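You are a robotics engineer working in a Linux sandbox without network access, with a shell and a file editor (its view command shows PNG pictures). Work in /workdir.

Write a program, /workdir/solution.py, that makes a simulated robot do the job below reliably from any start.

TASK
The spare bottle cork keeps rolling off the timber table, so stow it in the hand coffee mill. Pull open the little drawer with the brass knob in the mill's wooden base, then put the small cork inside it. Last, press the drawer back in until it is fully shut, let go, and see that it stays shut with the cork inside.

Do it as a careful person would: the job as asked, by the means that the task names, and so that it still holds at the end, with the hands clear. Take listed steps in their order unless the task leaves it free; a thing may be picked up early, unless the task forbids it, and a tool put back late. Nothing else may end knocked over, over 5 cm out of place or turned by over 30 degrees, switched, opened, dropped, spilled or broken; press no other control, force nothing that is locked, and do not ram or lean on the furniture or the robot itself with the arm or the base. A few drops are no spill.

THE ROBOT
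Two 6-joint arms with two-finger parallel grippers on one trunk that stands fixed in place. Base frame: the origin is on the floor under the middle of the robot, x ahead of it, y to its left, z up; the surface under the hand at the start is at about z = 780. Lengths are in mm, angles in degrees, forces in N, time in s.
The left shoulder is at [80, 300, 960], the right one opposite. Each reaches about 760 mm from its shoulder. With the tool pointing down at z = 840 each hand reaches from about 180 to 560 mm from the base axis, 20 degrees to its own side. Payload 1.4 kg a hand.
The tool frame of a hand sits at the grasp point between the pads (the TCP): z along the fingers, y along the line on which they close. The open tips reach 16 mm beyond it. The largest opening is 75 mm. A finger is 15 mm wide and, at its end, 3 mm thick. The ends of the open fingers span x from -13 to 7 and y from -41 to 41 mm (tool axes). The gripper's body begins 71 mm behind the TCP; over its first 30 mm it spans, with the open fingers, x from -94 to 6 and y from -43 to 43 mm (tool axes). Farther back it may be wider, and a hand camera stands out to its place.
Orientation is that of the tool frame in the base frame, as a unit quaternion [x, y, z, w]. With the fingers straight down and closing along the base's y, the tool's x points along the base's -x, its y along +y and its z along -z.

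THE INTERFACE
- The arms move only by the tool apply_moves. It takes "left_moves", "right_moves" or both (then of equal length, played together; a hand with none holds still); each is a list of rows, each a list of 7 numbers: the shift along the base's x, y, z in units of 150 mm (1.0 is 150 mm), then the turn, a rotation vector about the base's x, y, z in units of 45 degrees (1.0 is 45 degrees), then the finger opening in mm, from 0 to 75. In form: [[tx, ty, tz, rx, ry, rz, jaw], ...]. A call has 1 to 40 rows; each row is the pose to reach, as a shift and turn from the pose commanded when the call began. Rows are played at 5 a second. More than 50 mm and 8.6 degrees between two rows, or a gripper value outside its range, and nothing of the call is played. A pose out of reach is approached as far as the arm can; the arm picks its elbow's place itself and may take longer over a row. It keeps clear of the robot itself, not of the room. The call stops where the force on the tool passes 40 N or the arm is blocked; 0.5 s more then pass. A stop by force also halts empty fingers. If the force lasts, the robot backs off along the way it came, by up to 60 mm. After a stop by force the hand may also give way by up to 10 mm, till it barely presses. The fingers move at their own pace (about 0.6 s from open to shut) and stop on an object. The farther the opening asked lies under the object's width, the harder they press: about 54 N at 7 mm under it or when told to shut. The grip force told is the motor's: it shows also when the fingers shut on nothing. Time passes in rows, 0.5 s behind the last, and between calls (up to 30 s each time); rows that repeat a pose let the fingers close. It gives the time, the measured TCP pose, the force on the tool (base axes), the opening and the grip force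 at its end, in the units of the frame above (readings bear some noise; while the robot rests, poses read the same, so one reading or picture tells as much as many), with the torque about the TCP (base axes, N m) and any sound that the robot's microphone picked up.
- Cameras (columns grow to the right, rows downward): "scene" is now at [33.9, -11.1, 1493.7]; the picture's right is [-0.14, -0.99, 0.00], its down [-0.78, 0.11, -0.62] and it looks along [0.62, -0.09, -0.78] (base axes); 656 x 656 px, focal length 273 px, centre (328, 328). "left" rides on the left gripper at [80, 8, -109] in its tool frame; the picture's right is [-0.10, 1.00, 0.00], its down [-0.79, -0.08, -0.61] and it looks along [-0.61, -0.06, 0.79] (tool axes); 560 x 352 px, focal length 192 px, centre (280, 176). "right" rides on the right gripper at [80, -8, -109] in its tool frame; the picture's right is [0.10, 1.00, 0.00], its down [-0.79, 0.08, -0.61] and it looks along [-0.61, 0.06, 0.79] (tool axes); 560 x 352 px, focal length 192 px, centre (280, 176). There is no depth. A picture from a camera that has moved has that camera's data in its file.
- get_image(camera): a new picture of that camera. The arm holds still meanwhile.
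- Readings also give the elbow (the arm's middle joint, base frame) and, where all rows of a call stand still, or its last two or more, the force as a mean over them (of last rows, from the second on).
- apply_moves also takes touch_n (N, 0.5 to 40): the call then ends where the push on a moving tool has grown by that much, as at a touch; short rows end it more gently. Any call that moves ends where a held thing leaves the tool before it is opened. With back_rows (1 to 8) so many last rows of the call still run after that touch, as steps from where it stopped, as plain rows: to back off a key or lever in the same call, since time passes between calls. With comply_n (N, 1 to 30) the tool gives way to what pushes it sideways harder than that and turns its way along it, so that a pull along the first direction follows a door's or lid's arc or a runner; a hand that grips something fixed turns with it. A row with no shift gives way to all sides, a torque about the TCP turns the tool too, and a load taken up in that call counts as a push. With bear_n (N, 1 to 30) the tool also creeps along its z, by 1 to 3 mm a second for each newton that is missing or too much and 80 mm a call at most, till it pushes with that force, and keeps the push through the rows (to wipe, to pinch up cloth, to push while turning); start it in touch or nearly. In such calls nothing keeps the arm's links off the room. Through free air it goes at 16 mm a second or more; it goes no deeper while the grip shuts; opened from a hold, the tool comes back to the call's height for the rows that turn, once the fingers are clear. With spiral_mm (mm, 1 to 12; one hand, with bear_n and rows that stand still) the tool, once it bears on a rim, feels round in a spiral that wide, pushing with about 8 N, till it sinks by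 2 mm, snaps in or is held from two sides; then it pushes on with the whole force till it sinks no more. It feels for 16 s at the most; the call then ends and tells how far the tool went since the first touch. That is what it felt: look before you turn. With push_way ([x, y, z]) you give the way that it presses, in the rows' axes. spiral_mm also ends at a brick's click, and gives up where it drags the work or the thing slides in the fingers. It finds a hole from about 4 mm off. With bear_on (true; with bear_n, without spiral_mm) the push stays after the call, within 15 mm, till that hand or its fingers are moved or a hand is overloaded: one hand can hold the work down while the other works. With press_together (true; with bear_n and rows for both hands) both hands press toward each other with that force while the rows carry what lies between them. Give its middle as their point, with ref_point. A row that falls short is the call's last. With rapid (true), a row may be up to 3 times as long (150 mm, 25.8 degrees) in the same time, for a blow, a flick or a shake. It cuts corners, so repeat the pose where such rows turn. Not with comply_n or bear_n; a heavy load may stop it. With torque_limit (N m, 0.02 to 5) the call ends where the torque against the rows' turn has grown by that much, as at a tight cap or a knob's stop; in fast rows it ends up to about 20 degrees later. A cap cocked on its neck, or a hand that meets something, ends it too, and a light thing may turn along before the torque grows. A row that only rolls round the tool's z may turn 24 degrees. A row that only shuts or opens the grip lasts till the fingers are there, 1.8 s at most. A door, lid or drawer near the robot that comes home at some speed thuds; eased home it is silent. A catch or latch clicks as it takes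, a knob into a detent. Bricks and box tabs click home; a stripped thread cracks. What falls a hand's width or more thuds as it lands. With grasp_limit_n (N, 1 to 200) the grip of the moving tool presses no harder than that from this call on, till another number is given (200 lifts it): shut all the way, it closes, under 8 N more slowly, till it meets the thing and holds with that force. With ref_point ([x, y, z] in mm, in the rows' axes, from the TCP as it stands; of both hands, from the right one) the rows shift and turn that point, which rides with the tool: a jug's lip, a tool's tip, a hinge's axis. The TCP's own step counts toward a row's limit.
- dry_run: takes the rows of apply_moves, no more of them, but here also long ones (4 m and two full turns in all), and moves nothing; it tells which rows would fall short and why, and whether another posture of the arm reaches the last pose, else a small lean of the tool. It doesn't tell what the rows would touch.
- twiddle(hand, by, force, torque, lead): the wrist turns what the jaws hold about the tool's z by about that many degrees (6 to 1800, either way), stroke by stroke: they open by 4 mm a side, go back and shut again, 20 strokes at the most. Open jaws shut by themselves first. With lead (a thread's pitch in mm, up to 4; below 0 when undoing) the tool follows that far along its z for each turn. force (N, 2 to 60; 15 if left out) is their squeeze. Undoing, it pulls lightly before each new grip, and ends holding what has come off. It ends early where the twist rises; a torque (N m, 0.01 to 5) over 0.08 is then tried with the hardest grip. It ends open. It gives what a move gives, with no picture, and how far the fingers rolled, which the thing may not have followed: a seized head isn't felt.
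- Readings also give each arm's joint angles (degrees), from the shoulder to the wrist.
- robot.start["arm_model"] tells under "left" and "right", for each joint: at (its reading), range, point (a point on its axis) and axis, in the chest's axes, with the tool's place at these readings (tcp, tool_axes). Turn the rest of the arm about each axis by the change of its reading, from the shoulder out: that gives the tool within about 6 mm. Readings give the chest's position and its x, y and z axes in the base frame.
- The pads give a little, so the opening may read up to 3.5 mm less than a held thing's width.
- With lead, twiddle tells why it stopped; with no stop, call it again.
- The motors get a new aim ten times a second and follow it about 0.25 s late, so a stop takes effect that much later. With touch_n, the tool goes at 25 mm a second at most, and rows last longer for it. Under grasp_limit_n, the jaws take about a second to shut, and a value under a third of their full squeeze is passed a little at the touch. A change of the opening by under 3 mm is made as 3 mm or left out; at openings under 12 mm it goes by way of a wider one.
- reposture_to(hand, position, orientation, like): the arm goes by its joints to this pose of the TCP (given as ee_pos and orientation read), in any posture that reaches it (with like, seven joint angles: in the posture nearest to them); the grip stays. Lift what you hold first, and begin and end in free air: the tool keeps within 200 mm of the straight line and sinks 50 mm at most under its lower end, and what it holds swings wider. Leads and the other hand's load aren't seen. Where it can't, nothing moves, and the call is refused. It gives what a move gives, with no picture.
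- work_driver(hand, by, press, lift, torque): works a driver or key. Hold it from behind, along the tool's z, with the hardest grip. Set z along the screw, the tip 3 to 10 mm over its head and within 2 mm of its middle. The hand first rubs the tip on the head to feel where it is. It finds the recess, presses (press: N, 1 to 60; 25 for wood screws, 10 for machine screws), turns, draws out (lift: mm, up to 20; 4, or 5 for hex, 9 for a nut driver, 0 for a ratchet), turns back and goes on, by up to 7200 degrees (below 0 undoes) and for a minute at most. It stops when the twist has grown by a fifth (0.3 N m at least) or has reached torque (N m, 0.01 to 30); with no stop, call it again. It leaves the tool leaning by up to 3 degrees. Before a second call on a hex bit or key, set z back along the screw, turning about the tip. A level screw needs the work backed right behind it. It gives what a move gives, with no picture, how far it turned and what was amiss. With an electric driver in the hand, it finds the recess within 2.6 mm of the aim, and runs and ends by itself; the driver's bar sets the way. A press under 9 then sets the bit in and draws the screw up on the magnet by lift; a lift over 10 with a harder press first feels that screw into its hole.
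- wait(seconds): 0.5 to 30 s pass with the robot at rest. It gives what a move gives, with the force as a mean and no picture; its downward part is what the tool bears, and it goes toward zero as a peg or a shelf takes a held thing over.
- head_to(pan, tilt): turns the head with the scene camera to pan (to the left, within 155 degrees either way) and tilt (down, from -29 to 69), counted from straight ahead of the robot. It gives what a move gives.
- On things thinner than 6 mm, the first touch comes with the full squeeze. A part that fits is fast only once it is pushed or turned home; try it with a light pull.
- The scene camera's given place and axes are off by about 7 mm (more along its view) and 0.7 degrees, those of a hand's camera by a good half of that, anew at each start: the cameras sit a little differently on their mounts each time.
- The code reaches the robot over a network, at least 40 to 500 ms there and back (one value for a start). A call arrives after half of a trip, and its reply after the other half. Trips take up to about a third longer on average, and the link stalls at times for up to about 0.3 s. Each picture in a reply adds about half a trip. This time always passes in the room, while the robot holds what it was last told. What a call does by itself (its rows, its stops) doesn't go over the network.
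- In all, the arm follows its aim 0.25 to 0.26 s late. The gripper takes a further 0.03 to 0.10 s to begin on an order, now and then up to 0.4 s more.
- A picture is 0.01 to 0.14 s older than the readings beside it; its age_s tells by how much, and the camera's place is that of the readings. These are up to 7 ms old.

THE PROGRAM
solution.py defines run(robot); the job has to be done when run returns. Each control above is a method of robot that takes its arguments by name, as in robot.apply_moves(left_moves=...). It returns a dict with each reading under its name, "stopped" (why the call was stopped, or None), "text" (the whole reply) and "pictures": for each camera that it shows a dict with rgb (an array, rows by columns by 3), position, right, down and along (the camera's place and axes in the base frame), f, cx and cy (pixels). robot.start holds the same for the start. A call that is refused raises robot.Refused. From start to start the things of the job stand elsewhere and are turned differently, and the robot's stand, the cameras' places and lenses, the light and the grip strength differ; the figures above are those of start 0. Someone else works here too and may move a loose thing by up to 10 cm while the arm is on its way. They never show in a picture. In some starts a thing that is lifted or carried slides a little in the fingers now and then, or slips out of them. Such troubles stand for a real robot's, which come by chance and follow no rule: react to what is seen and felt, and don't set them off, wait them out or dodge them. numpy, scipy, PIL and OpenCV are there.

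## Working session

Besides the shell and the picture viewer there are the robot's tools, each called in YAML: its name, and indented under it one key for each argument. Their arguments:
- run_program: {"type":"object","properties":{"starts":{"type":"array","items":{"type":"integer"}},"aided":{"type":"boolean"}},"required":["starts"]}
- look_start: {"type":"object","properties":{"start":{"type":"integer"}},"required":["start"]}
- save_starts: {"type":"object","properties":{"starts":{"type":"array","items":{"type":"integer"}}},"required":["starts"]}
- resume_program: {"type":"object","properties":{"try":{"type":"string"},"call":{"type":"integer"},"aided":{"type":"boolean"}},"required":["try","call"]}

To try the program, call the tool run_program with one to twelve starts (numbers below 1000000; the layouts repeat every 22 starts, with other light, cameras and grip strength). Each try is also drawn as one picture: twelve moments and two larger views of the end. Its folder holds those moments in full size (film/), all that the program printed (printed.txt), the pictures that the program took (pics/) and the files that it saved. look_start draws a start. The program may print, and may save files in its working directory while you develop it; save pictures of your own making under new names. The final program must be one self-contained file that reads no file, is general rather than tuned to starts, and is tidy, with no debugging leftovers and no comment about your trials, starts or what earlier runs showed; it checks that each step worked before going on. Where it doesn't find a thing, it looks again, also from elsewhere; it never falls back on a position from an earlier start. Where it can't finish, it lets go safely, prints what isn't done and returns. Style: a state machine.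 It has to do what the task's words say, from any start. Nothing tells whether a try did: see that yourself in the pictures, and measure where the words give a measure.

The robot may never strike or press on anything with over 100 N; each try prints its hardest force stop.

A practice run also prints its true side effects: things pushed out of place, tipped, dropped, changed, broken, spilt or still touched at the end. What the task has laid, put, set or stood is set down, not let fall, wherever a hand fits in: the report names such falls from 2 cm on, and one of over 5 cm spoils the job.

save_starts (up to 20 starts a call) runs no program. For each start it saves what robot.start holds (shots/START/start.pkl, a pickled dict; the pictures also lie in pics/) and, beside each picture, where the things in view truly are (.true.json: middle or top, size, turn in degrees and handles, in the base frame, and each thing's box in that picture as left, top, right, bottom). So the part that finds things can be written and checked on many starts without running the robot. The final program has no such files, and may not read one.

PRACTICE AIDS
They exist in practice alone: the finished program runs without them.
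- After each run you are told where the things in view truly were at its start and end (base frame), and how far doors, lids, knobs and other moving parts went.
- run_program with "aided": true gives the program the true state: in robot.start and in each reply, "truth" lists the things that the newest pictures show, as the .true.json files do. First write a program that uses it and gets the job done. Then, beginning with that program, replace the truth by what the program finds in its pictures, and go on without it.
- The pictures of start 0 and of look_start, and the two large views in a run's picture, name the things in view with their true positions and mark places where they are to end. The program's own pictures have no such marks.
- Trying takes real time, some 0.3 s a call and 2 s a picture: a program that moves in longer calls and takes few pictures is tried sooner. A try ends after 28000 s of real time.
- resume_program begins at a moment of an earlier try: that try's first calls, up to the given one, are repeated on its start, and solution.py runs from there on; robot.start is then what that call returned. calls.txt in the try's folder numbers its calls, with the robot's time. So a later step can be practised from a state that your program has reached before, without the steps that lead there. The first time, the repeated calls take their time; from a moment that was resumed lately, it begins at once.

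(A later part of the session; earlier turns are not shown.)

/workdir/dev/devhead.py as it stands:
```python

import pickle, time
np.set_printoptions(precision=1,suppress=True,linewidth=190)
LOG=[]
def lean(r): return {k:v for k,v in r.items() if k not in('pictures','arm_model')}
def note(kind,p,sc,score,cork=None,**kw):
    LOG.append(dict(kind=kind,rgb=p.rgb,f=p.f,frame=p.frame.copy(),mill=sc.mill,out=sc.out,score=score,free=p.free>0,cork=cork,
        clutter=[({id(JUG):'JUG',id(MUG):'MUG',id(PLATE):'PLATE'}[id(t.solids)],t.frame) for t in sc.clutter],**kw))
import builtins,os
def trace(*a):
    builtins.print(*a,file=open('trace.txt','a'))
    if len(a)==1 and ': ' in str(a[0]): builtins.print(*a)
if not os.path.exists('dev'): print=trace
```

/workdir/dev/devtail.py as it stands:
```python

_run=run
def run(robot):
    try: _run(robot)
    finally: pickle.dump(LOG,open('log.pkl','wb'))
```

```bash
cd /workdir && sed -n 900,1290p solution.py
```

```text
    @property
    def reading(self):
        return pose(Rotation.from_quat(self.read("orientation")).as_matrix(), self.read("ee_pos"))

    @property
    def joints(self):
        return self.motors.inverse(self.reading)[0]

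    @property
    def tool(self):
        return self.model.forward(self.joints)[0][0]

    @property
    def gap(self):
        return float(self.read("finger_gap"))

    def study_fingers(self, picture):
        if self.mount_score < 0.7 and self.gap > 40:
            picture.frame = self.given_mount
            mount, score = find_mount(picture, self.side, self.gap)
            if score > self.mount_score:
                self.mount, self.mount_score = mount, score
        picture.frame = self.view.frame = self.mount
        mask_hand(picture, self.side, self.gap)

    def look(self):
        picture = Picture(self.link.picture(self.side))
        self.study_fingers(picture)
        picture.frame = self.tool @ self.mount
        return picture

    def sight(self, marks):
        """A function that tells the share of the marks in the camera's clear view from each of some tool poses."""
        mask_hand(self.view, self.side, self.jaw or self.gap)
        clear = cv2.erode(self.view.free, np.ones((21, 21)), borderValue=0)
        return lambda tools: sample(clear, self.view.project(placed(np.linalg.inv(tools), marks))).mean(-1)

    def balls(self):
        return hand_balls(max(self.gap, self.jaw), held=self.held)

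    def clear_of(self, rays, eye, joints):
        """Whether each ray from the eye passes the arm."""
        (centres,), radii = arm_balls(self.model, joints, self.balls())
        ways = (centres - eye).astype(np.float32)
        grazing = np.sqrt(np.maximum((ways ** 2).sum(1) - (radii + 18) ** 2, 0)).astype(np.float32)
        return (rays.astype(np.float32) @ ways.T < grazing).all(-1)

    def camera_at(self, eye):
        """An easy tool pose that has the camera at a place."""
        x, y, _ = eye - self.model.base
        axes = turn(np.degrees(np.arctan2(y, x)) * UP) @ turn([0, 150, 0])
        return pose(axes, eye - axes @ self.mount[:3, 3])

    def send(self, aims, stride=30.0, **options):
        """Drives the motors' aim through the joint positions; tells why it was stopped, if so."""
        path = []
        for first, second in zip([self.aim, *aims], aims):
            steps = step_between(*(self.motors.forward(np.linspace(first, second, 9))[0][part]
                                   for part in (slice(8), slice(1, 9))))
            count = int(8 * (np.linalg.norm(steps.reshape(8, 2, 3), axis=-1) / [stride, 7.0]).max()) + 1
            path.extend(np.linspace(first, second, count + 1)[1:])
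        for part in np.array_split(path, (len(path) - 1) // 40 + 1):
            steps = step_between(self.motors.forward(self.aim)[0], self.motors.forward(part)[0])
            rows = [[*step, float(self.jaw)] for step in (steps / np.repeat([150.0, 45.0], 3)).tolist()]
            stopped = self.link.call("apply_moves", **{f"{self.side}_moves": rows}, **options)
            self.aim = self.joints if stopped else part[-1]
            if stopped:
                return stopped
        return None

    def drive(self, path, stride):
        """Moves along joint positions, and goes slack if the hand stays far behind."""
        lead, aims = np.clip(self.aim - self.joints, -self.FRICTION, self.FRICTION), []
        for first, second in zip([self.joints, *path], path):
            lead = np.clip(lead + 4 * (second - first), -self.FRICTION, self.FRICTION)
            aims.append(second + lead)
        stopped = self.send(aims + aims[-1:], stride)
        if stopped:
            raise Setback(f"the {self.side} arm was stopped: {stopped}")
        if np.linalg.norm(step_between(self.reading, self.motors.forward(path[-1])[0][0])[:3]) > 20:
            self.send([self.joints])
            self.aim = self.joints
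            raise Setback(f"the {self.side} arm was held back")
        self.check_hold()

    def follow(self, path):
        """Moves through free air, where a lead beyond the friction hints that the aim is misreckoned."""
        self.drive(path, 30.0)
        lead = self.aim - self.joints
        self.aim = self.aim - 0.3 * (lead - np.clip(lead, -self.FRICTION, self.FRICTION))

    def line(self, goal, stride=12.0, corrections=0):
        """Moves the tool straight to a pose and, in up to so many corrections, closes in on it to within 3 mm."""
        step = step_between(self.tool, goal)
        shares = np.linspace(0, 1, int(np.linalg.norm(step) / (0.9 * stride)) + 2)[1:, None]
        path, boost = self.model.inverse(nudged(self.tool, shares * step)), 0.0
        self.drive(list(path), stride)
        for _ in range(corrections):
            if np.linalg.norm(step_between(self.tool, goal)[:3]) < 3:
                break
            self.drive([path[-1] + boost], stride)
            boost = np.clip(boost + 0.7 * (path[-1] - self.joints), -1.0, 1.0)

    def grip(self, jaw, **options):
        self.jaw = jaw
        self.send([self.aim] * 4, **options)
        return self.gap

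    def rise(self, height):
        """Draws the camera out from under the shoulder and lifts the finger tips straight up."""
        outward = unit((self.tool[:3, 3] - self.model.base) * [1, 1, 0])
        reach = ((self.tool @ self.mount)[:3, 3] - self.model.base) @ outward
        if reach < 90:
            self.line(shifted(self.tool, (96 - reach) * outward))
        tool, path, tilts = self.tool, [], turns(np.cross(outward, UP), np.arange(50))
        for lift in np.arange(15, height - tool[2, 3] + 15, 15):
            joints = self.model.inverse(pose(tilts @ tool[:3, :3], tool[:3, 3] + lift * UP))
            path.append(joints[np.minimum(self.model.spare(joints), 3).argmax()])
        if path:
            self.follow(path)

    def lean(self, way):
        """The joints' lead that presses along a direction, for each mm that it would move a free hand."""
        tips = self.model.forward(self.joints + np.vstack([np.zeros(6), 0.1 * np.eye(6)]))[0][:, :3, 3]
        levers = (tips[1:] - tips[0]) @ way / 0.1
        return self.SOFTNESS * levers / (self.SOFTNESS @ levers ** 2)

    def slide(self, way, distance, firmness):
        """Draws what is gripped along its runner, till the distance is covered or the runner's end is felt.

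        The strain is how far the aim leads the hand; `firmness` is the strain beyond that of sliding
        with which the end is pressed. Eases off till it barely presses, and tells how far it came.
        """
        start, lead = self.tool, self.aim - self.joints
        read = gone = strain = sliding = 0.0
        while gone < distance - 1 and strain < (sliding + firmness if gone > distance - 14 else 140):
            step = np.clip(distance - gone - 8, 5, 12)
            joints, before = self.model.inverse(shifted(start, np.outer([read + step, read], way)))
            lead = np.clip(lead + 4 * (joints - before), -self.FRICTION, self.FRICTION)
            stopped = self.send([joints + lead + strain * self.lean(way)], 5 if distance - gone > 30 else 1.5)
            progress = (self.tool - start)[:3, 3] @ way - read
            read, strain = read + progress, strain + step - progress
            sliding = strain if progress > 0.7 * step else sliding
            gone = max(gone, read - self.FLEX * strain)
            self.way_out = backed(shifted(start, gone * way), 40)
            if stopped or self.gap < 8:
                break
        self.send([self.model.inverse(shifted(start, (gone + 2) * way))[0] + lead], 8)
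        return gone

    def hold(self, cork):
        self.taken, self.way_out = self.tool, None
        self.held = np.linalg.inv(self.taken) @ cork
        self.held[1, 3] = 0.0

    def check_hold(self):
        if self.held is not None and self.gap < 10:
            raise Setback("the cork has left the fingers")

    def back_out(self):
        way_out, self.way_out = self.way_out, None
        if way_out is not None:
            self.line(way_out, stride=10)

    def withdraw(self, jaw):
        self.held = None
        self.grip(jaw)
        self.back_out()

    def let_go(self):
        """Frees the hand from whatever it has reached in for."""
        if self.way_out is not None:
            self.withdraw(self.jaw or max(self.gap + LET_GO, 36))


class Planner:
    """Chooses poses and routes for one arm by how much room they leave it."""

    DOWN = np.diag([-1.0, 1.0, -1.0])

    def __init__(self, arm, scene):
        self.arm, self.model, self.scene, self.rng = arm, arm.model, scene, np.random.default_rng(1)

    def tilted(self, around, lean, roll):
        """Tool axes that point down but for a roll, a lean about y and a swing around x."""
        return turns([1, 0, 0], around) @ turns([0, 1, 0], lean) @ self.DOWN @ turns(UP, roll)

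    def optimise(self, rate, *ranges):
        """The merit and tool pose of the best choice within the ranges."""
        low, high = np.array(ranges, float).T
        choices = self.rng.uniform(low, high, (3000, len(low)))
        for spread in np.geomspace(0.1, 0.015, len(low) + 2):
            best = choices[np.argsort(-rate(*choices.T)[0])[:10]]
            others = np.repeat(best, 25, axis=0) + self.rng.normal(0, spread, (250, len(low))) * (high - low)
            choices = np.vstack([best, np.clip(others, low, high)])
        merits, tools = rate(*choices.T)
        return merits.max(), tools[merits.argmax()]

    def ease(self, stations, hand, enough):
        """The least clearance of each candidate over stations of (tool poses, things), lessened near joint limits."""
        joints = [self.model.inverse(tools) for tools, _ in stations]
        spare = np.min([self.model.spare(q) for q in joints], axis=0)
        room = np.where(spare > 0, np.inf, -200.0)
        for q, (_, things) in zip(joints, stations):
            left = room > -20
            if left.any():
                centres, radii = arm_balls(self.model, q[left], hand)
                room[left] = np.minimum(room[left], room_left(things, self.model.base, centres, radii))
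        return np.minimum(room, enough) + 0.1 * (room - enough) + 0.4 * np.minimum(spare - 12, 0)

    def knob_grasp(self):
        """A pinch across the knob that serves all along the drawer's travel, as the pose with the drawer shut."""
        scene = self.scene

        def rate(around, lean, skew, side):
            axes = self.tilted(around, lean, skew + 180 * (side > 0))
            tools = scene.mill @ pose(axes, KNOB - axes @ KNOB_PAD)
            stations = [(backed(shifted(tools, out * scene.axis), back), scene.things(out, cork=False))
                        for out in (0, TRAVEL) for back in (0, 40)]
            return self.ease(stations, hand_balls(KNOB_JAW, tips=False), 20) - 0.2 * np.abs(skew), tools

        return self.optimise(rate, (-80, 80), (0, 45), (-15, 15), (-1, 1))

    def pinch_poses(self, places, heading, pitch, clearance):
        """Level pinches of what stands at the places, with the finger tips a clearance above them."""
        axes = turns(UP, heading) @ turns([0, 1, 0], pitch - 90) @ self.DOWN
        height = clearance - ((FINGER_TIPS - CORK_PAD) @ axes[:, 2].T).min(0)
        return pose(axes, places + np.outer(height, UP) - axes @ CORK_PAD)

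    def pinch_ease(self, tools, things):
        stations = [(backed(tools, back), things) for back in (0, 30, 60)] + [(shifted(tools, 35 * UP), things)]
        tips = placed(tools, hand_balls(CORK_JAW)[:, :3])
        beside = np.min([thing.distance(tips[:, hand_balls(CORK_JAW)[:, 2] > -20]) for thing in things], axis=(0, 2))
        ease = self.ease(stations, hand_balls(CORK_JAW, tips=False), 25)
        return ease + 2 * np.minimum(ease, 0) + np.minimum(beside - 25, 0)

    def cork_grasp(self, out):
        """A pinch of the cork with the drawer so far out; a lying cork is taken across, or else by its ends."""
        cork, things = self.scene.cork, self.scene.things(out, cork=False)
        lying = abs(cork[2, 2]) < 0.5
        foot = cork[:3, 3] - (10 if lying else 15) * UP

        def rate(heading, pitch):
            tools = self.pinch_poses(foot, heading, pitch, 3 if lying else 6)
            askew = np.degrees(np.arcsin(np.minimum(np.abs(tools[:, :3, 1] @ cork[:3, 2]), 1)))
            awkward = 0.15 * np.abs(pitch - 60) + 0.4 * np.minimum(askew, 100 - askew)
            return self.pinch_ease(tools, things) - awkward, tools

        return self.optimise(rate, (-180, 180), (42, 110))

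    def set_down(self, taker, spots):
        """Where among the spots to stand the cork so that the other planner's arm can take it with the drawer open."""
        choices = grid(np.arange(len(spots)), np.arange(-180, 180, 20), [52, 62, 75])
        pinches = taker.pinch_poses(spots[choices[:, 0].astype(int)], choices[:, 1], choices[:, 2], 6)
        handy = taker.pinch_ease(pinches, self.scene.things(TRAVEL, cork=False)).reshape(len(spots), -1).max(1)
        taken, things = self.arm.taken, self.scene.things(cork=False)
        origin = apply(taken, CORK_PAD)

        def rate(x, y, twist):
            index = np.linalg.norm(spots[:, :2] - np.stack([x, y], axis=1)[:, None], axis=-1).argmin(1)
            shift = (spots[index] - origin) * [1, 1, 0]
            tools = moved(np.hstack([shift, np.outer(twist, UP)]), origin) @ taken
            ease = np.minimum(self.pinch_ease(tools, things), handy[index])
            return ease - 0.02 * np.linalg.norm(shift, axis=1), tools

        return self.optimise(rate, *zip(spots.min(0)[:2], spots.max(0)[:2]), (-120, 120))

    def stowing(self):
        """A pose that has the held cork just over the floor of the open drawer, and the pose to come from."""
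        scene, held, jaw = self.scene, self.arm.held, self.arm.gap + LET_GO
        ends = np.vstack([FINGER_TIPS + [0, y, 0] for y in (-0.5 * jaw - 3, 0.5 * jaw + 3)])
        rims = apply(held, np.vstack([ring(10.8, -15), ring(8.5, 15)]))
        hand, things = hand_balls(jaw, held=held), scene.things(cork=False)

        def rate(around, lean, roll, x, y, *drift):
            axes = self.tilted(around, lean, roll)
            tips, cork = (-((points - held[:3, 3]) @ axes[:, 2].T).min(0) for points in (ends, rims))
            height = np.maximum(tips + 3, cork + 1)
            inside = pose(axes, np.stack([x, y, FLOOR + height], axis=1) - axes @ held[:3, 3])
            way_out = np.stack([*drift, 0 * x], axis=1) - 90 * axes[..., 2]
            stations = [(scene.mill @ shifted(inside, share * way_out), things) for share in (0, 0.2, 0.4, 0.7, 1)]
            room = np.minimum(self.ease(stations[:-1], hand, 20), self.ease(stations[-1:], hand, 30) - 10)
            return room - 0.5 * (height - cork), np.stack([stations[0][0], stations[-1][0]], axis=1)

        return self.optimise(rate, (-50, 50), (-10, 30), (-180, 180), (85, scene.out + 38), (-22, 22),
                             (0, 40), (-30, 30))

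    def vantage(self, near, swing, marks, margin):
        """A pose with the marks in view and a margin off everything, its camera close to that of `near`."""
        things, hand, shows = self.scene.things(), self.arm.balls(), self.arm.sight(marks)

        def rate(*step):
            step = np.stack(step, axis=1)
            cameras = nudged(near @ self.arm.mount, step)
            tools = cameras @ np.linalg.inv(self.arm.mount)
            sight_line = marks[0] + unit(cameras[:, None, :3, 3] - marks[0]) * np.arange(24, 130, 8)[:, None]
            hidden = np.maximum(8 - np.min([thing.distance(sight_line) for thing in things], axis=(0, 2)), 0)
            detour = np.linalg.norm(step / np.repeat([12.0, swing / 4], 3), axis=1)
            cramped = margin - self.ease([(tools, things)], hand, margin)
            return 70 * (shows(tools) - 1) - cramped - hidden - detour, tools

        merit, tool = self.optimise(rate, *[(-110, 110)] * 3, *[(-swing, swing)] * 3)
        if merit < -55:
            raise Setback(f"the {self.arm.side} hand has no place to look from")
        return tool

    def route(self, goal, margin):
        """A joint path with two bends that keeps the arm a margin off everything where it can."""
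        start, things, hand = self.arm.joints, self.scene.things(), self.arm.balls()

        def rate(bends):
            knots = np.array([[start, *pair, goal] for pair in bends])
            share = np.linspace(0, 1, 11)[1:, None]
            path = (knots[:, :-1, None] * (1 - share) + knots[:, 1:, None] * share).reshape(len(bends), -1, 6)
            path = np.concatenate([knots[:, :1], path], axis=1)
            centres, radii = arm_balls(self.model, path.reshape(-1, 6), hand)
            room = room_left(things, self.model.base, centres, radii).reshape(len(bends), -1)
            travel = np.linalg.norm(np.diff(centres.reshape(*path.shape[:2], -1, 3), axis=1), axis=-1).max(-1)
            lack = np.maximum(margin - np.minimum(room[:, 1:], room[:, :-1]) + travel / 4, 0)
            return (travel * (1 + (5 * lack / margin) ** 3)).sum(1), room

        best = np.linspace(start, goal, 4)[1:3]
        cost, room = (value[0] for value in rate(best[None]))
        needed = min(0.6 * margin, room[0] - 3, room[-1] - 3)
        for spreads in ((20, 12, 8, 5, 3), (30, 20, 12, 8, 5, 3, 2), (40, 20, 10, 5, 2, 1)):
            for spread in spreads if room.min() < margin else ():
                bends = best + self.rng.normal(0, spread, (50, 2, 6)) * np.repeat([0.25, 1.0], 25)[:, None, None]
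                bends[:15, :, 1] -= self.rng.uniform(0, 2 * spread, (15, 2))
                bends = np.clip(bends, *(self.model.limits + [3, -3]).T)
                costs, rooms = rate(bends)
                if costs.min() < cost:
                    best, cost, room = (value[costs.argmin()] for value in (bends, costs, rooms))
            if room.min() >= needed:
                return [*best, goal]
        raise Setback(f"the {self.arm.side} arm has no clear way")

    def travel(self, tool, margin=30.0):
        self.arm.follow(self.route(self.model.inverse(tool)[0], margin))


class State(Enum):
    RAISE_ARMS = auto()
    SURVEY = auto()
    CHOOSE = auto()
    SEEK_CORK = auto()
    SIGHT_CORK = auto()
    OPEN_DRAWER = auto()
    CHECK_OPEN = auto()
    PICK_CORK = auto()
    SET_CORK_DOWN = auto()
    STOW_CORK = auto()
    LOOK_IN_DRAWER = auto()
    SHUT_DRAWER = auto()
    CHECK_SHUT = auto()
    RECOVER = auto()
    GIVE_UP = auto()
    RETIRE = auto()
    END = auto()


class Job:
    """The state machine: each state is the method of its name, which returns the next state."""

    PARKED = np.array([[turret, 10.0, 75.0, 70.0, 90.0, 0.0] for turret in (-45, -20, 0, 30, -70, -100)])
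    VISITS = 12

    def __init__(self, robot):
        self.link, self.scene, self.rng = Link(robot), Scene(), np.random.default_rng(0)
        self.arms = [Arm(self.link, side) for side in ("left", "right")]
        self.plan = {arm: Planner(arm, self.scene) for arm in self.arms}
        self.pans = cycle(robot.start["head pan, tilt"][0] + np.array([0, -45, 45, -95, 95]))
        self.worker = self.knob_grasp = self.bare_table = self.over_tray = self.empty_tray = None
        self.taker = self.cork_grasp = self.sighting = self.failed = None
        self.clues = []
        self.may_be_stowed = self.stowed = self.shut = False
        self.visits = Counter()

    def run(self):
        state = State.RAISE_ARMS
        while state is not State.END:
            self.visits[state] += 1
            if state not in (State.CHOOSE, State.RECOVER) and self.visits[state] > self.VISITS:
                state = State.GIVE_UP
            try:
                state = getattr(self, state.name.lower())()
            except (Setback, self.link.robot.Refused) as trouble:
                print(f"{state.name.lower()}: {trouble}")
                self.failed = state
                state = {State.GIVE_UP: State.RETIRE, State.RETIRE: State.END}.get(state, State.RECOVER)
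        if self.scene.mill is None:
            print("Not done: the coffee mill was not found.")
```

```bash
cd /workdir && sed -n 1290,1661p solution.py
```

```text
            print("Not done: the coffee mill was not found.")
        if not self.stowed:
            print("Not done: the cork is not seen to be in the drawer.")
        if not self.shut and (self.stowed or self.scene.out > SHUT):
            print("Not done: the drawer is not seen to be shut.")

    # Looking with the head

    def park(self, arm, posture=0):
        if np.abs(self.PARKED[posture] - arm.joints).max() > 4:
            arm.follow(self.plan[arm].route(self.PARKED[posture], 40.0))

    def overview(self, pan):
        """A head picture, pieced together where a parked arm hides the table, and posed by the robot's own deck."""
        self.link.call("head_to", pan=float(np.clip(pan, -150, 150)), tilt=55.0)
        places = grid(np.arange(-800, 930, 8), np.arange(-1160, 1160, 8), [TABLE_Z])
        ahead = turn(pan * UP)[:, 0]
        places = places[(self.reach(places) < 860) & (Thing(STAND).distance(places) > 0) & (places @ ahead > 0)]
        eye = 30 * ahead + 1490 * UP
        wanted = places[np.linalg.norm(places - 580 * ahead - TABLE_Z * UP, axis=1) < 360][::7]
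        effort = np.abs(self.PARKED - self.PARKED[0]).sum(1) / 1800
        data = seen = None
        for _ in range(3):
            hidden = np.zeros(len(wanted), bool)
            for arm in self.arms:
                covers = ~np.array([arm.clear_of(unit(wanted - eye), eye, joints) for joints in self.PARKED])
                posture = np.argmin(covers.mean(1) + effort)
                hidden |= covers[posture]
                self.park(arm, posture)
            fresh = self.link.picture("scene")
            picture = Picture(fresh)
            rays = picture.rays(np.indices(picture.free.shape)[::-1].transpose(1, 2, 0))
            clear = np.all([arm.clear_of(rays, picture.eye, arm.joints) for arm in self.arms], axis=0)
            if data is None:
                data, seen = dict(fresh), clear
            data["rgb"], seen = np.where((clear & ~seen)[..., None], fresh["rgb"], data["rgb"]), seen | clear
            wanted = wanted[hidden]
            if len(wanted) < 30:
                break
        picture = Picture(data)
        picture.free, given = seen.astype(np.float32), picture.frame
        if register(picture, DECK, (7, 0.45), self.rng) < 0.5:
            picture.frame = given
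        cover(picture.free, picture, Thing(STAND), 0)
        return Overview(picture, places)

    def note_crockery(self, overview):
        """Notes what stands on the table, and the bare places between those things."""
        scene = self.scene
        fresh = overview.crockery([scene.whole_mill(), Thing(CONTROLS, scene.mill)])
        scene.clutter = fresh + [thing for thing in scene.clutter
                                 if all(other.distance(apply(thing.frame, 10 * UP)) > 0 for other in fresh)]
        things = scene.things(cork=False)
        feet = np.vstack([apply(thing.frame, ring(40, 0)) for thing in things[1:]])
        feet = feet[np.linalg.norm(feet - scene.front, axis=1) < 370]
        hull, places = cv2.convexHull(feet[:, :2].astype(np.float32)), overview.frames[::7, :3, 3]
        places = places[[cv2.pointPolygonTest(hull, (x, y), False) > 0 for x, y, _ in places.tolist()]]
        self.bare_table = places[np.min([thing.distance(places) for thing in things], axis=0) > 15]

    def guess_cork(self, picture):
        """The cork's likeliest pose by a head picture and the clues; any bare place is worth a last look."""
        scene = self.scene
        frames, scores = FarSearch(picture, scene.things(cork=False), scene.front).find(520)
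        frames = np.vstack([frames, pose(np.eye(3), self.bare_table + 15 * UP)])
        places, scores = frames[:, :3, 3], np.append(scores, np.full(len(self.bare_table), 0.2))
        scores -= np.linalg.norm(places - scene.front, axis=1) / 4000
        for place, weight in self.clues:
            scores += weight * np.exp(-(((places - place)[:, :2] / 70) ** 2).sum(1))
        scores[(self.reach(places) > 680) | (Thing(STAND).distance(places) < 75)] = 0
        return frames[scores.argmax()] if scores.max() > 0.05 else None

    def reach(self, places):
        """How far each place lies from the nearer shoulder, seen from above."""
        return np.min([np.linalg.norm((places - arm.model.base)[:, :2], axis=1) for arm in self.arms], axis=0)

    # Looking with a hand

    def mill_view(self, arm):
        """Takes the hand to where it sees the mill from its own side, and measures the drawer from there."""
        scene = self.scene
        front = apply(scene.mill, [70, 0, 200])
        way = (arm.model.base - front) * [1, 1, 0]
        near = arm.camera_at(front + max(170, np.linalg.norm(way) - 430) * unit(way))
        marks = [[0, 0, 240], *grid([-60, 60], [-60, 60], [8, 89]),
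                 *grid([70 + scene.out, 96 + scene.out], [-50, 50], [48])]
        for margin in (30, 45, 60) if arm.model.knows_room else (50, 60, 75):
            self.plan[arm].travel(self.plan[arm].vantage(near, 90, apply(scene.mill, marks), margin), margin)
            if self.gauge(arm):
                return
        raise Setback(f"the {arm.side} hand's camera does not make out the mill")

    def gauge(self, arm):
        """Finds the hand's true place by the mill and how far the drawer is out; gives the picture if both show."""
        picture = arm.look()
        score = register(picture, Thing(MILL, self.scene.mill), (7, 2) if arm.model.knows_room else (10, 3.2), self.rng)
        out, shown = measure_drawer(picture, self.scene.mill)
        if min(score, shown) < 0.25 or score + shown < 0.7:
            return None
        self.scene.out = max(out, 0.0)
        self.locate(arm, picture, (2, 0.6))
        return picture

    def locate(self, arm, picture, doubt=(4, 1.0)):
        score = register(picture, self.scene.whole_mill(), doubt, self.rng)
        seen = picture.frame @ np.linalg.inv(arm.mount)
        if score < 0.33:
            raise Setback(f"the mill is not where the {arm.side} hand expects it")
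        arm.model.learn(arm.joints, seen, self.scene.mill[:3, 3])

    def tray_plan(self):
        """The tones inside the open drawer as a plan, always seen from the same posture."""
        arm = self.worker
        self.make_room_for(arm, arm.jaw)
        arm.follow(self.plan[arm].route(self.over_tray, 25))
        arm.grip(KNOB_JAW)
        picture = self.gauge(arm)
        if picture is None:
            raise Setback("the hand's camera does not make out the open drawer")
        return sample(picture.tones, picture.project(apply(self.scene.mill, TRAY)))

    def spot_cork(self, radius):
        """Tells whether the cork shows to the taker's camera; till a setback it is more likely to stand than lie."""
        scene, picture = self.scene, self.taker.look()
        search = CloseSearch(picture, scene.things(cork=False), scene.cork[:3, 3])
        frames = search.candidates(radius, self.rng)
        odds = search.odds(frames) + 1 - 2.5 * ramp(np.linalg.norm((frames - scene.cork)[:, :3, 3], axis=1), 30, 70)
        if self.failed is None:
            odds -= 4 * (frames[:, 2, 2] < 0.5)
        if self.sighting is not None:
            odds += backing(frames, *self.sighting)
        if odds.max() > 0:
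            scene.cork, self.sighting = frames[odds.argmax()], (frames, odds)
        return odds.max() > 0

    def choose_taker(self):
        """Chooses the arm that is to take the cork, the worker if it can, and tells the merit of its grasp."""
        offers = {self.worker: self.plan[self.worker].cork_grasp(self.scene.out)}
        if offers[self.worker][0] < 0:
            offers.update({arm: self.plan[arm].cork_grasp(self.scene.out) for arm in self.arms if arm not in offers})
        self.taker = max(offers, key=lambda arm: offers[arm][0] + 8 * (arm is self.taker))
        merit, self.cork_grasp = offers[self.taker]
        return merit

    def make_room_for(self, arm, jaw):
        for other in self.arms:
            if other is not arm:
                self.park(other)
        arm.jaw = jaw

    def drawer_clearance(self, places):
        """How far places lie from all that the drawer and the hand on its knob sweep."""
        outs, hand = np.linspace(0, TRAVEL, 6), hand_balls(KNOB_JAW)
        tools = shifted(self.knob_grasp, np.outer(outs, self.scene.axis))
        balls = np.linalg.norm(places[:, None, None] - placed(tools, hand[:, :3]), axis=-1) - hand[:, 3]
        drawers = [Thing(drawer_solids(out), self.scene.mill).distance(places) for out in outs]
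        return np.minimum(balls.min((1, 2)), np.min(drawers, axis=0))

    def work_drawer(self, goal, firmness):
        """Takes the knob, slides the drawer to the goal, lets go and measures where it is."""
        arm, scene = self.worker, self.scene
        grasp = shifted(self.knob_grasp, scene.out * scene.axis)
        self.plan[arm].travel(backed(grasp, 40), 22)
        arm.line(backed(grasp, 32))
        self.locate(arm, arm.look())
        arm.way_out = backed(grasp, 40)
        arm.line(grasp, 8, corrections=5)
        if not 19 < arm.grip(0, grasp_limit_n=200) < 28:
            raise Setback("the fingers missed the knob")
        way = scene.axis * np.sign(goal - scene.out)
        gone = arm.slide(way, abs(goal - scene.out), firmness)
        scene.out = np.clip(scene.out + gone * way @ scene.axis, 0, TRAVEL)
        arm.withdraw(KNOB_JAW)

    # States

    def raise_arms(self):
        for arm in self.arms:
            arm.rise(1050)
            arm.follow([np.array([arm.joints[0], *self.PARKED[0, 1:]])])
        return State.SURVEY

    def survey(self):
        pan = next(self.pans)
        overview = self.overview(pan)
        mill = overview.mill()
        if mill is None:
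            return State.SURVEY
        x, y, _ = apply(mill, FRONT)
        front = np.degrees(np.arctan2(y, x))
        if abs(front - pan) > 15:
            overview = self.overview(front)
            mill = overview.mill()
            if mill is None:
                return State.SURVEY
        self.scene.mill, self.pans = mill, cycle(front + np.array([0, -25, 25]))
        self.note_crockery(overview)
        self.scene.cork = self.guess_cork(overview.picture)
        knob, grasps = apply(mill, KNOB), {arm: self.plan[arm].knob_grasp() for arm in self.arms}
        self.worker = max(grasps, key=lambda arm: grasps[arm][0] - 0.1 * np.linalg.norm(knob - arm.model.base))
        merit, self.knob_grasp = grasps[self.worker]
        if merit < -3:
            print("No hand has room to work the drawer.")
            return State.GIVE_UP
        return State.CHOOSE

    def choose(self):
        scene = self.scene
        if scene.mill is None:
            return State.RAISE_ARMS
        if self.stowed:
            return State.SHUT_DRAWER
        if any(arm.held is not None for arm in self.arms):
            return State.STOW_CORK if self.worker.held is not None and scene.out >= OPEN else State.SET_CORK_DOWN
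        if scene.out >= OPEN and self.empty_tray is None:
            return State.CHECK_OPEN
        if self.may_be_stowed:
            return State.LOOK_IN_DRAWER
        return State.SEEK_CORK if scene.cork is None else State.SIGHT_CORK

    def seek_cork(self):
        overview = self.overview(next(self.pans))
        self.note_crockery(overview)
        self.scene.cork = self.guess_cork(overview.picture)
        return State.CHOOSE

    def sight_cork(self):
        self.choose_taker()
        scene, arm, plan = self.scene, self.taker, self.plan[self.taker]
        self.make_room_for(arm, CORK_JAW)
        if not arm.model.knows_room:
            self.mill_view(arm)
        marks = scene.cork[:3, 3] + np.vstack([0 * UP, ring(30, 0)])
        plan.travel(plan.vantage(backed(self.cork_grasp, 75), 25, marks, 35))
        self.sighting = None
        if not self.spot_cork(130):
            raise Setback("the cork does not show where it was thought to be")
        merit = self.choose_taker()
        if scene.out < OPEN and self.drawer_clearance(scene.cork[None, :3, 3] + 8 * UP)[0] > 25:
            if self.plan[self.taker].cork_grasp(TRAVEL)[0] > min(3, merit - 6):
                return State.OPEN_DRAWER
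        if merit < 0 and scene.out > 10 and self.plan[self.taker].cork_grasp(0)[0] > merit + 15:
            return State.SHUT_DRAWER
        if merit < -30:
            raise Setback("no hand has room to take the cork")
        return State.PICK_CORK if self.taker is arm else State.SIGHT_CORK

    def open_drawer(self):
        self.make_room_for(self.worker, KNOB_JAW)
        self.mill_view(self.worker)
        self.knob_grasp, self.empty_tray = self.plan[self.worker].knob_grasp()[1], None
        if self.scene.out < OPEN:
            self.work_drawer(TRAVEL, 15)
        return State.CHOOSE

    def check_open(self):
        arm, mill = self.worker, self.scene.mill
        arm.jaw = KNOB_JAW
        marks = apply(mill, [[100, 0, 35], *grid([60, 100, 150], [-50, 0, 50], [60]), *grid([0], [-70, 70], [8, 150])])
        tool = self.plan[arm].vantage(arm.camera_at(apply(mill, [120, 0, 280])), 90, marks, 30)
        self.over_tray = arm.model.inverse(tool)[0]
        self.empty_tray = self.tray_plan()
        return State.CHOOSE

    def pick_cork(self):
        scene, arm, grasp = self.scene, self.taker, self.cork_grasp
        self.plan[arm].travel(backed(grasp, 45), 22)
        arm.way_out = backed(grasp, 60)
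        for back in (30, 0):
            arm.line(backed(grasp, back))
            expected = scene.cork
            if not self.spot_cork(50) and back:
                raise Setback("the cork no longer shows where it was")
            shift = (scene.cork - expected)[:3, 3]
            if np.linalg.norm(shift) > 14 + back / 3 or abs(scene.cork[:3, 2] @ expected[:3, 2]) < 0.8:
                raise Setback("the cork is not placed as it seemed")
            ray = unit((scene.cork - arm.tool @ arm.mount)[:3, 3])
            doubtful = np.clip(0.4 * shift @ ray, -4, 4) * ray
            scene.cork, grasp = shifted(scene.cork, -doubtful), shifted(grasp, shift - doubtful)
        arm.line(grasp, 8, corrections=5)
        if not 13 < arm.grip(0, grasp_limit_n=25) < 35:
            raise Setback("the fingers missed the cork")
        arm.hold(scene.cork)
        scene.cork, self.clues = None, []
        arm.line(shifted(arm.tool, 35 * UP))
        return State.CHOOSE

    def set_cork_down(self):
        arm = next(arm for arm in self.arms if arm.held is not None)
        places = self.bare_table
        places = places[np.min([thing.distance(places) for thing in self.scene.things()], axis=0) > 50]
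        places = places[self.drawer_clearance(places + 23 * UP) > 45]
        places = np.vstack([places, apply(self.scene.mill, [250, 0, 0])])
        merit, tool = self.plan[arm].set_down(self.plan[self.worker], places)
        if merit < 0:
            raise Setback("there is no free place for the cork")
        self.put_down(arm, tool)
        return State.CHOOSE

    def put_down(self, arm, tool):
        self.plan[arm].travel(shifted(tool, 30 * UP), 22)
        arm.way_out = backed(tool, 60)
        arm.line(shifted(tool, 6 * UP), 8, corrections=2)
        arm.line(shifted(tool, -3 * UP), 3)
        self.scene.cork = tool @ arm.held
        arm.withdraw(CORK_JAW)

    def stow_cork(self):
        arm, plan = self.worker, self.plan[self.worker]
        merit, (inside, above) = plan.stowing()
        if merit < -6:
            raise Setback("the hand has no room in the drawer")
        self.may_be_stowed = True
        plan.travel(above, 25)
        self.locate(arm, arm.look())
        arm.way_out = above
        for share in (0.25, 1.0):
            arm.line(shifted(above, share * (inside - above)[:3, 3]), 8, corrections=2)
        arm.withdraw(arm.gap + LET_GO)
        return State.LOOK_IN_DRAWER

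    def look_in_drawer(self):
        change = novelty(self.tray_plan(), self.empty_tray)
        self.stowed, self.may_be_stowed = change > 0.07, False
        return State.CHOOSE

    def shut_drawer(self):
        self.make_room_for(self.worker, KNOB_JAW)
        self.work_drawer(-8, 30 if self.scene.out > 20 else min(25 * self.visits[State.SHUT_DRAWER], 100))
        self.mill_view(self.worker)
        return State.CHECK_SHUT if self.stowed and self.scene.out < SHUT else State.CHOOSE

    def check_shut(self):
        self.link.call("wait", seconds=2.0)
        self.mill_view(self.worker)
        self.shut = self.scene.out < SHUT
        return State.RETIRE if self.shut else State.SHUT_DRAWER

    def recover(self):
        scene = self.scene
        if self.failed in (State.SIGHT_CORK, State.PICK_CORK) and scene.cork is not None:
            self.clues.append((scene.cork[:3, 3], -0.2 if self.failed is State.SIGHT_CORK else -0.05))
            if self.failed is State.SIGHT_CORK or self.visits[State.PICK_CORK] % 3 == 0:
                scene.cork = None
        for arm in self.arms:
            if arm.held is not None and arm.grip(0) < 10:
                self.clues.append((arm.tool[:3, 3], 0.2))
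                arm.withdraw(20)
            elif arm.held is not None:
                arm.back_out()
            else:
                arm.let_go()
        return State.CHOOSE

    def give_up(self):
        for arm in self.arms:
            if arm.held is not None:
                arm.back_out()
                self.put_down(arm, arm.taken)
            arm.let_go()
        if self.scene.out > 10:
            self.shut_drawer()
        return State.RETIRE

    def retire(self):
        for arm in self.arms:
            arm.let_go()
            self.park(arm)
        return State.END


def run(robot):
    Job(robot).run()
```

```bash
cd /workdir && cp solution.py final_v2.py && ls src dev && cat build.sh && grep -n "def choose_taker" -A14 src/*.py && grep -n "def sight_cork" -A28 src/*.py
```

```text
dev:
X.pkl
allfix.py
ba.py
ba2.py
brief.sh
cache_0.pkl
cache_100001.pkl
cache_1001.pkl
cache_11.pkl
cache_111.pkl
cache_12.pkl
cache_13.pkl
cache_14.pkl
cache_15.pkl
cache_16.pkl
cache_17.pkl
cache_18.pkl
cache_19.pkl
cache_2.pkl
cache_20.pkl
cache_200.pkl
cache_201.pkl
cache_202.pkl
cache_203.pkl
cache_204.pkl
cache_205.pkl
cache_206.pkl
cache_207.pkl
cache_209.pkl
cache_21.pkl
cache_210.pkl
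cache_211.pkl
cache_212.pkl
cache_213.pkl
cache_214.pkl
cache_215.pkl
cache_216.pkl
cache_217.pkl
cache_218.pkl
cache_219.pkl
cache_22.pkl
cache_25.pkl
cache_26.pkl
cache_27.pkl
cache_28.pkl
cache_29.pkl
cache_3.pkl
cache_30.pkl
cache_31.pkl
cache_33.pkl
cache_34.pkl
cache_35.pkl
cache_36.pkl
cache_37.pkl
cache_38.pkl
cache_39.pkl
cache_4.pkl
cache_40.pkl
cache_41.pkl
cache_42.pkl
cache_43.pkl
cache_45.pkl
cache_46.pkl
cache_5.pkl
cache_500003.pkl
cache_6.pkl
cache_67.pkl
cache_7.pkl
cache_8.pkl
cache_9.pkl
cf.py
cf2.py
cf3.py
cg.py
cg2.py
ch.py
corks.py
corkset.pkl
data.py
devhead.py
devtail.py
drift.py
ed.py
ends.sh
errs.pkl
f_find_old.py
far_cal.pkl
far_cal.py
far_crop.py
fing.py
geo.py
housing.py
kin.py
lay.py
layouts.pkl
lst.py
m1.png
m2.png
margins.py
mkset.py
mont.py
moves.py
o1.txt
o2.txt
pick.py
plans.py
pool.pkl
press.py
relerr.py
resid.py
room.pkl
room_eval.py
show.py
sol_before.py
src_ctx4
stand.py
stand2.pkl
stand2.py
stand3.py
survey_eval.py
t.py
t1.py
t10.py
t11.py
t12.py
t13.py
t14.py
t15.py
t2.py
t3.py
t30.py
t31.py
t32.py
t33.py
t4.py
t5.py
t6.py
t7.py
t8.py
t9.py
tmp.py
trays.py
traytest.py
true_plan.py
true_room.py
truthw.py
vis0.py
vis1.py
world0.py
x1.py
x2.py
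x3.py
xbase.py
xplan.py
zoom.py

src:
a_kin.py
b_geo.py
c_models.py
d_vis.py
e_hand.py
f_find.py
f_gcork.py
g_arm.py
h_plan.py
i_job.py
#!/bin/sh
cd /workdir
if [ "$1" = final ]; then cat src/[a-i]_*.py | grep -v '#DEV' > solution.py
else cat src/a_kin.py dev/devhead.py src/[b-i]_*.py $2 dev/devtail.py > solution.py; fi
python -c "import solution"
src/i_job.py:199:    def choose_taker(self):
src/i_job.py-200-        """Chooses the arm that is to take the cork, the worker if it can, and tells the merit of its grasp."""
src/i_job.py-201-        offers = {self.worker: self.plan[self.worker].cork_grasp(self.scene.out)}
src/i_job.py-202-        if offers[self.worker][0] < 0:
src/i_job.py-203-            offers.update({arm: self.plan[arm].cork_grasp(self.scene.out) for arm in self.arms if arm not in offers})
src/i_job.py-204-        self.taker = max(offers, key=lambda arm: offers[arm][0] + 8 * (arm is self.taker))
src/i_job.py-205-        merit, self.cork_grasp = offers[self.taker]
src/i_job.py-206-        return merit
src/i_job.py-207-
src/i_job.py-208-    def make_room_for(self, arm, jaw):
src/i_job.py-209-        for other in self.arms:
src/i_job.py-210-            if other is not arm:
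src/i_job.py-211-                self.park(other)
src/i_job.py-212-        arm.jaw = jaw
src/i_job.py-213-
src/i_job.py:291:    def sight_cork(self):
src/i_job.py-292-        self.choose_taker()
src/i_job.py-293-        scene, arm, plan = self.scene, self.taker, self.plan[self.taker]
src/i_job.py-294-        self.make_room_for(arm, CORK_JAW)
src/i_job.py-295-        if not arm.model.knows_room:
src/i_job.py-296-            self.mill_view(arm)
src/i_job.py-297-        marks = scene.cork[:3, 3] + np.vstack([0 * UP, ring(30, 0)])
src/i_job.py-298-        plan.travel(plan.vantage(backed(self.cork_grasp, 75), 25, marks, 35))
src/i_job.py-299-        self.sighting = None
src/i_job.py-300-        if not self.spot_cork(130):
src/i_job.py-301-            raise Setback("the cork does not show where it was thought to be")
src/i_job.py-302-        merit = self.choose_taker()
src/i_job.py-303-        if scene.out < OPEN and self.drawer_clearance(scene.cork[None, :3, 3] + 8 * UP)[0] > 25:
src/i_job.py-304-            if self.plan[self.taker].cork_grasp(TRAVEL)[0] > min(3, merit - 6):
src/i_job.py-305-                return State.OPEN_DRAWER
src/i_job.py-306-        if merit < 0 and scene.out > 10 and self.plan[self.taker].cork_grasp(0)[0] > merit + 15:
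src/i_job.py-307-            return State.SHUT_DRAWER
src/i_job.py-308-        if merit < -30:
src/i_job.py-309-            raise Setback("no hand has room to take the cork")
src/i_job.py-310-        return State.PICK_CORK if self.taker is arm else State.SIGHT_CORK
src/i_job.py-311-
src/i_job.py-312-    def open_drawer(self):
src/i_job.py-313-        self.make_room_for(self.worker, KNOB_JAW)
src/i_job.py-314-        self.mill_view(self.worker)
src/i_job.py-315-        self.knob_grasp, self.empty_tray = self.plan[self.worker].knob_grasp()[1], None
src/i_job.py-316-        if self.scene.out < OPEN:
src/i_job.py-317-            self.work_drawer(TRAVEL, 15)
src/i_job.py-318-        return State.CHOOSE
src/i_job.py-319-
```

```bash
cd /workdir && cat dev/devhead.py dev/devtail.py; grep -n "#DEV" src/*.py | cut -c1-200
```

```text
import pickle, time
np.set_printoptions(precision=1,suppress=True,linewidth=190)
LOG=[]
def lean(r): return {k:v for k,v in r.items() if k not in('pictures','arm_model')}
def note(kind,p,sc,score,cork=None,**kw):
    LOG.append(dict(kind=kind,rgb=p.rgb,f=p.f,frame=p.frame.copy(),mill=sc.mill,out=sc.out,score=score,free=p.free>0,cork=cork,
        clutter=[({id(JUG):'JUG',id(MUG):'MUG',id(PLATE):'PLATE'}[id(t.solids)],t.frame) for t in sc.clutter],**kw))
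import builtins,os
def trace(*a):
    builtins.print(*a,file=open('trace.txt','a'))
    if len(a)==1 and ': ' in str(a[0]): builtins.print(*a)
if not os.path.exists('dev'): print=trace

_run=run
def run(robot):
    try: _run(robot)
    finally: pickle.dump(LOG,open('log.pkl','wb'))
src/f_find.py:92:                self.dev = fits  #DEV
src/f_find.py:112:        self.dev = dict(plate=plates, jug=[], mug=[])  #DEV
src/f_find.py:115:            self.dev['jug'].append((score + 0.5 * handle, frame))  #DEV
src/f_find.py:127:            self.dev['mug'].append((score, frame, only_rim_shows))  #DEV
src/g_arm.py:15:        reply = self.robot.get_image(camera=camera); self.truth = reply.get('truth'); return reply['pictures'][camera]  #DEV
src/g_arm.py:60:            print(self.side, 'mount', score, mount[:3, 3])  #DEV
src/g_arm.py:107:            LOG.append(dict(kind='move', step=steps[-1], stride=stride, side=self.side, aim=self.aim, joints=self.joints, tool=self.tool, read=lean(self.link.readings)))  #DEV
src/g_arm.py:109:                print('STOPPED', stopped)  #DEV
src/g_arm.py:141:            print('   line err', step_between(self.tool, goal))  #DEV
src/g_arm.py:146:        if corrections: print('   line err', step_between(self.tool, goal))  #DEV
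src/g_arm.py:190:            print(f'   slide {gone:.1f} strain {strain:.1f}', step_between(shifted(start, read * way), self.tool), self.read('wrist_force'), self.gap, self.link.readings.get('sound', 
src/h_plan.py:24:        print('   plan', self.arm.side, rate.__qualname__.split('.')[1], merits.max().round(1), choices[merits.argmax()], self.model.inverse(tools[merits.argmax()])[0])  #DEV
src/h_plan.py:162:                print('   route room', room[0].round(), room.min().round(), room[-1].round())  #DEV
src/i_job.py:46:            print('==', state.name, self.link.readings['time_s'], round(time.process_time()))  #DEV
src/i_job.py:82:                print('posture', arm.side, self.PARKED[posture], len(wanted), hidden.sum())  #DEV
src/i_job.py:98:        print('deck', step_between(given, picture.frame), picture.agreement(*seen_outline(picture, DECK, 1.0)))  #DEV
src/i_job.py:114:        print('clutter', [(len(t.solids), t.solids[0].length, t.frame[:2, 3].round().tolist(), round(turn_of(t.frame[:3, :3])[2])) for t in scene.clutter])  #DEV
src/i_job.py:126:        print('cork candidates', [(round(float(scores[i]), 2), frames[i, :2, 3].round().tolist(), round(frames[i, 2, 2])) for i in np.argsort(-scores)[:3]])  #DEV
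src/i_job.py:127:        note('scene', picture, self.scene, 0, frames[scores.argmax()])  #DEV
src/i_job.py:154:        note('mill', picture, self.scene, score)  #DEV
src/i_job.py:156:        print('drawer out', out, shown, score)  #DEV
src/i_job.py:166:        print('fix', round(score, 2), step_between(arm.tool, seen))  #DEV
src/i_job.py:167:        note('fix', picture, self.scene, score)  #DEV
src/i_job.py:193:        print('cork seen', odds.max().round(1), (frames[odds.argmax()] - scene.cork)[:3, 3].round(), frames[odds.argmax(), :3, 2], scene.cork[:3, 3])  #DEV
src/i_job.py:194:        note('cork', picture, scene, odds.max(), frames[odds.argmax()], near=scene.cork[:3, 3], radius=radius, truth=self.link.truth)  #DEV
src/i_job.py:260:        print('mill', mill[:3, 3], turn_of(mill[:3, :3]))  #DEV
src/i_job.py:388:        print('tray change', change)  #DEV
```

```bash
cd /workdir && ./build.sh dev && echo ok
```

```text
ok
```

run_program:
  starts: [82687]

```text
start 82687: the program ran to its end; ended at 308 s after 97 calls; force stops 0; side effects: none; picture: runs/029_start82687/film.png
truly, at the start (base frame, mm): coffee mill drawer middle [630.0, 220.0, 818.0], slid to 0.0 (shut 0.0, open 85.0); cork middle [515.0, -74.0, 795.0], turned 163.0 degrees; enamel mug middle [526.0, -261.0, 820.0], turned -104.0 degrees; juice jug middle [390.0, 228.0, 865.0], turned 90.0 degrees; enamel mug middle [411.0, -118.0, 820.0], turned -126.0 degrees; coffee mill grind screw middle [630.0, 197.0, 896.0], turned to -0.0 degrees (shut 0.0, open 120.0); orange half middle [708.0, -193.0, 804.0], turned 0.0 degrees; coffee mill crank middle [709.0, 250.0, 957.0], turned to -0.0 degrees (shut 0.0, open 360.0); orange half middle [708.0, -117.0, 804.0],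 turned 0.0 degrees; enamel plate middle [730.0, -155.0, 789.0], turned 0.0 degrees; orange half middle [774.0, -155.0, 804.0], turned 0.0 degrees
truly, at the end (base frame, mm): coffee mill drawer middle [630.0, 220.0, 818.0], slid to 0.0 (shut 0.0, open 85.0); cork middle [515.0, -74.0, 795.0], turned 163.0 degrees; juice jug middle [390.0, 228.0, 865.0], turned 90.0 degrees
truly, parts that move: coffee mill drawer slides from 0 (shut) to 85 (open) mm: 0 at the start, 0 to 85 on the way, 0 at the end; coffee mill grind screw turns from 0 (shut) to 120 (open) degrees: -0 at the start, -0 to -0 on the way, -0 at the end; coffee mill crank turns from 0 (shut) to 360 (open) degrees: -0 at the start, -0 to -0 on the way, -0 at the end; citrus press ram slides from 0 (shut) to 60 (open) mm: -0 at the start, -0 to -0 on the way, -0 at the end; citrus press lever turns from 0 (shut) to 100 (open) degrees: -0 at the start, -0 to -0 on the way, -0 at the end
Not done: the cork is not seen to be in the drawer.
```

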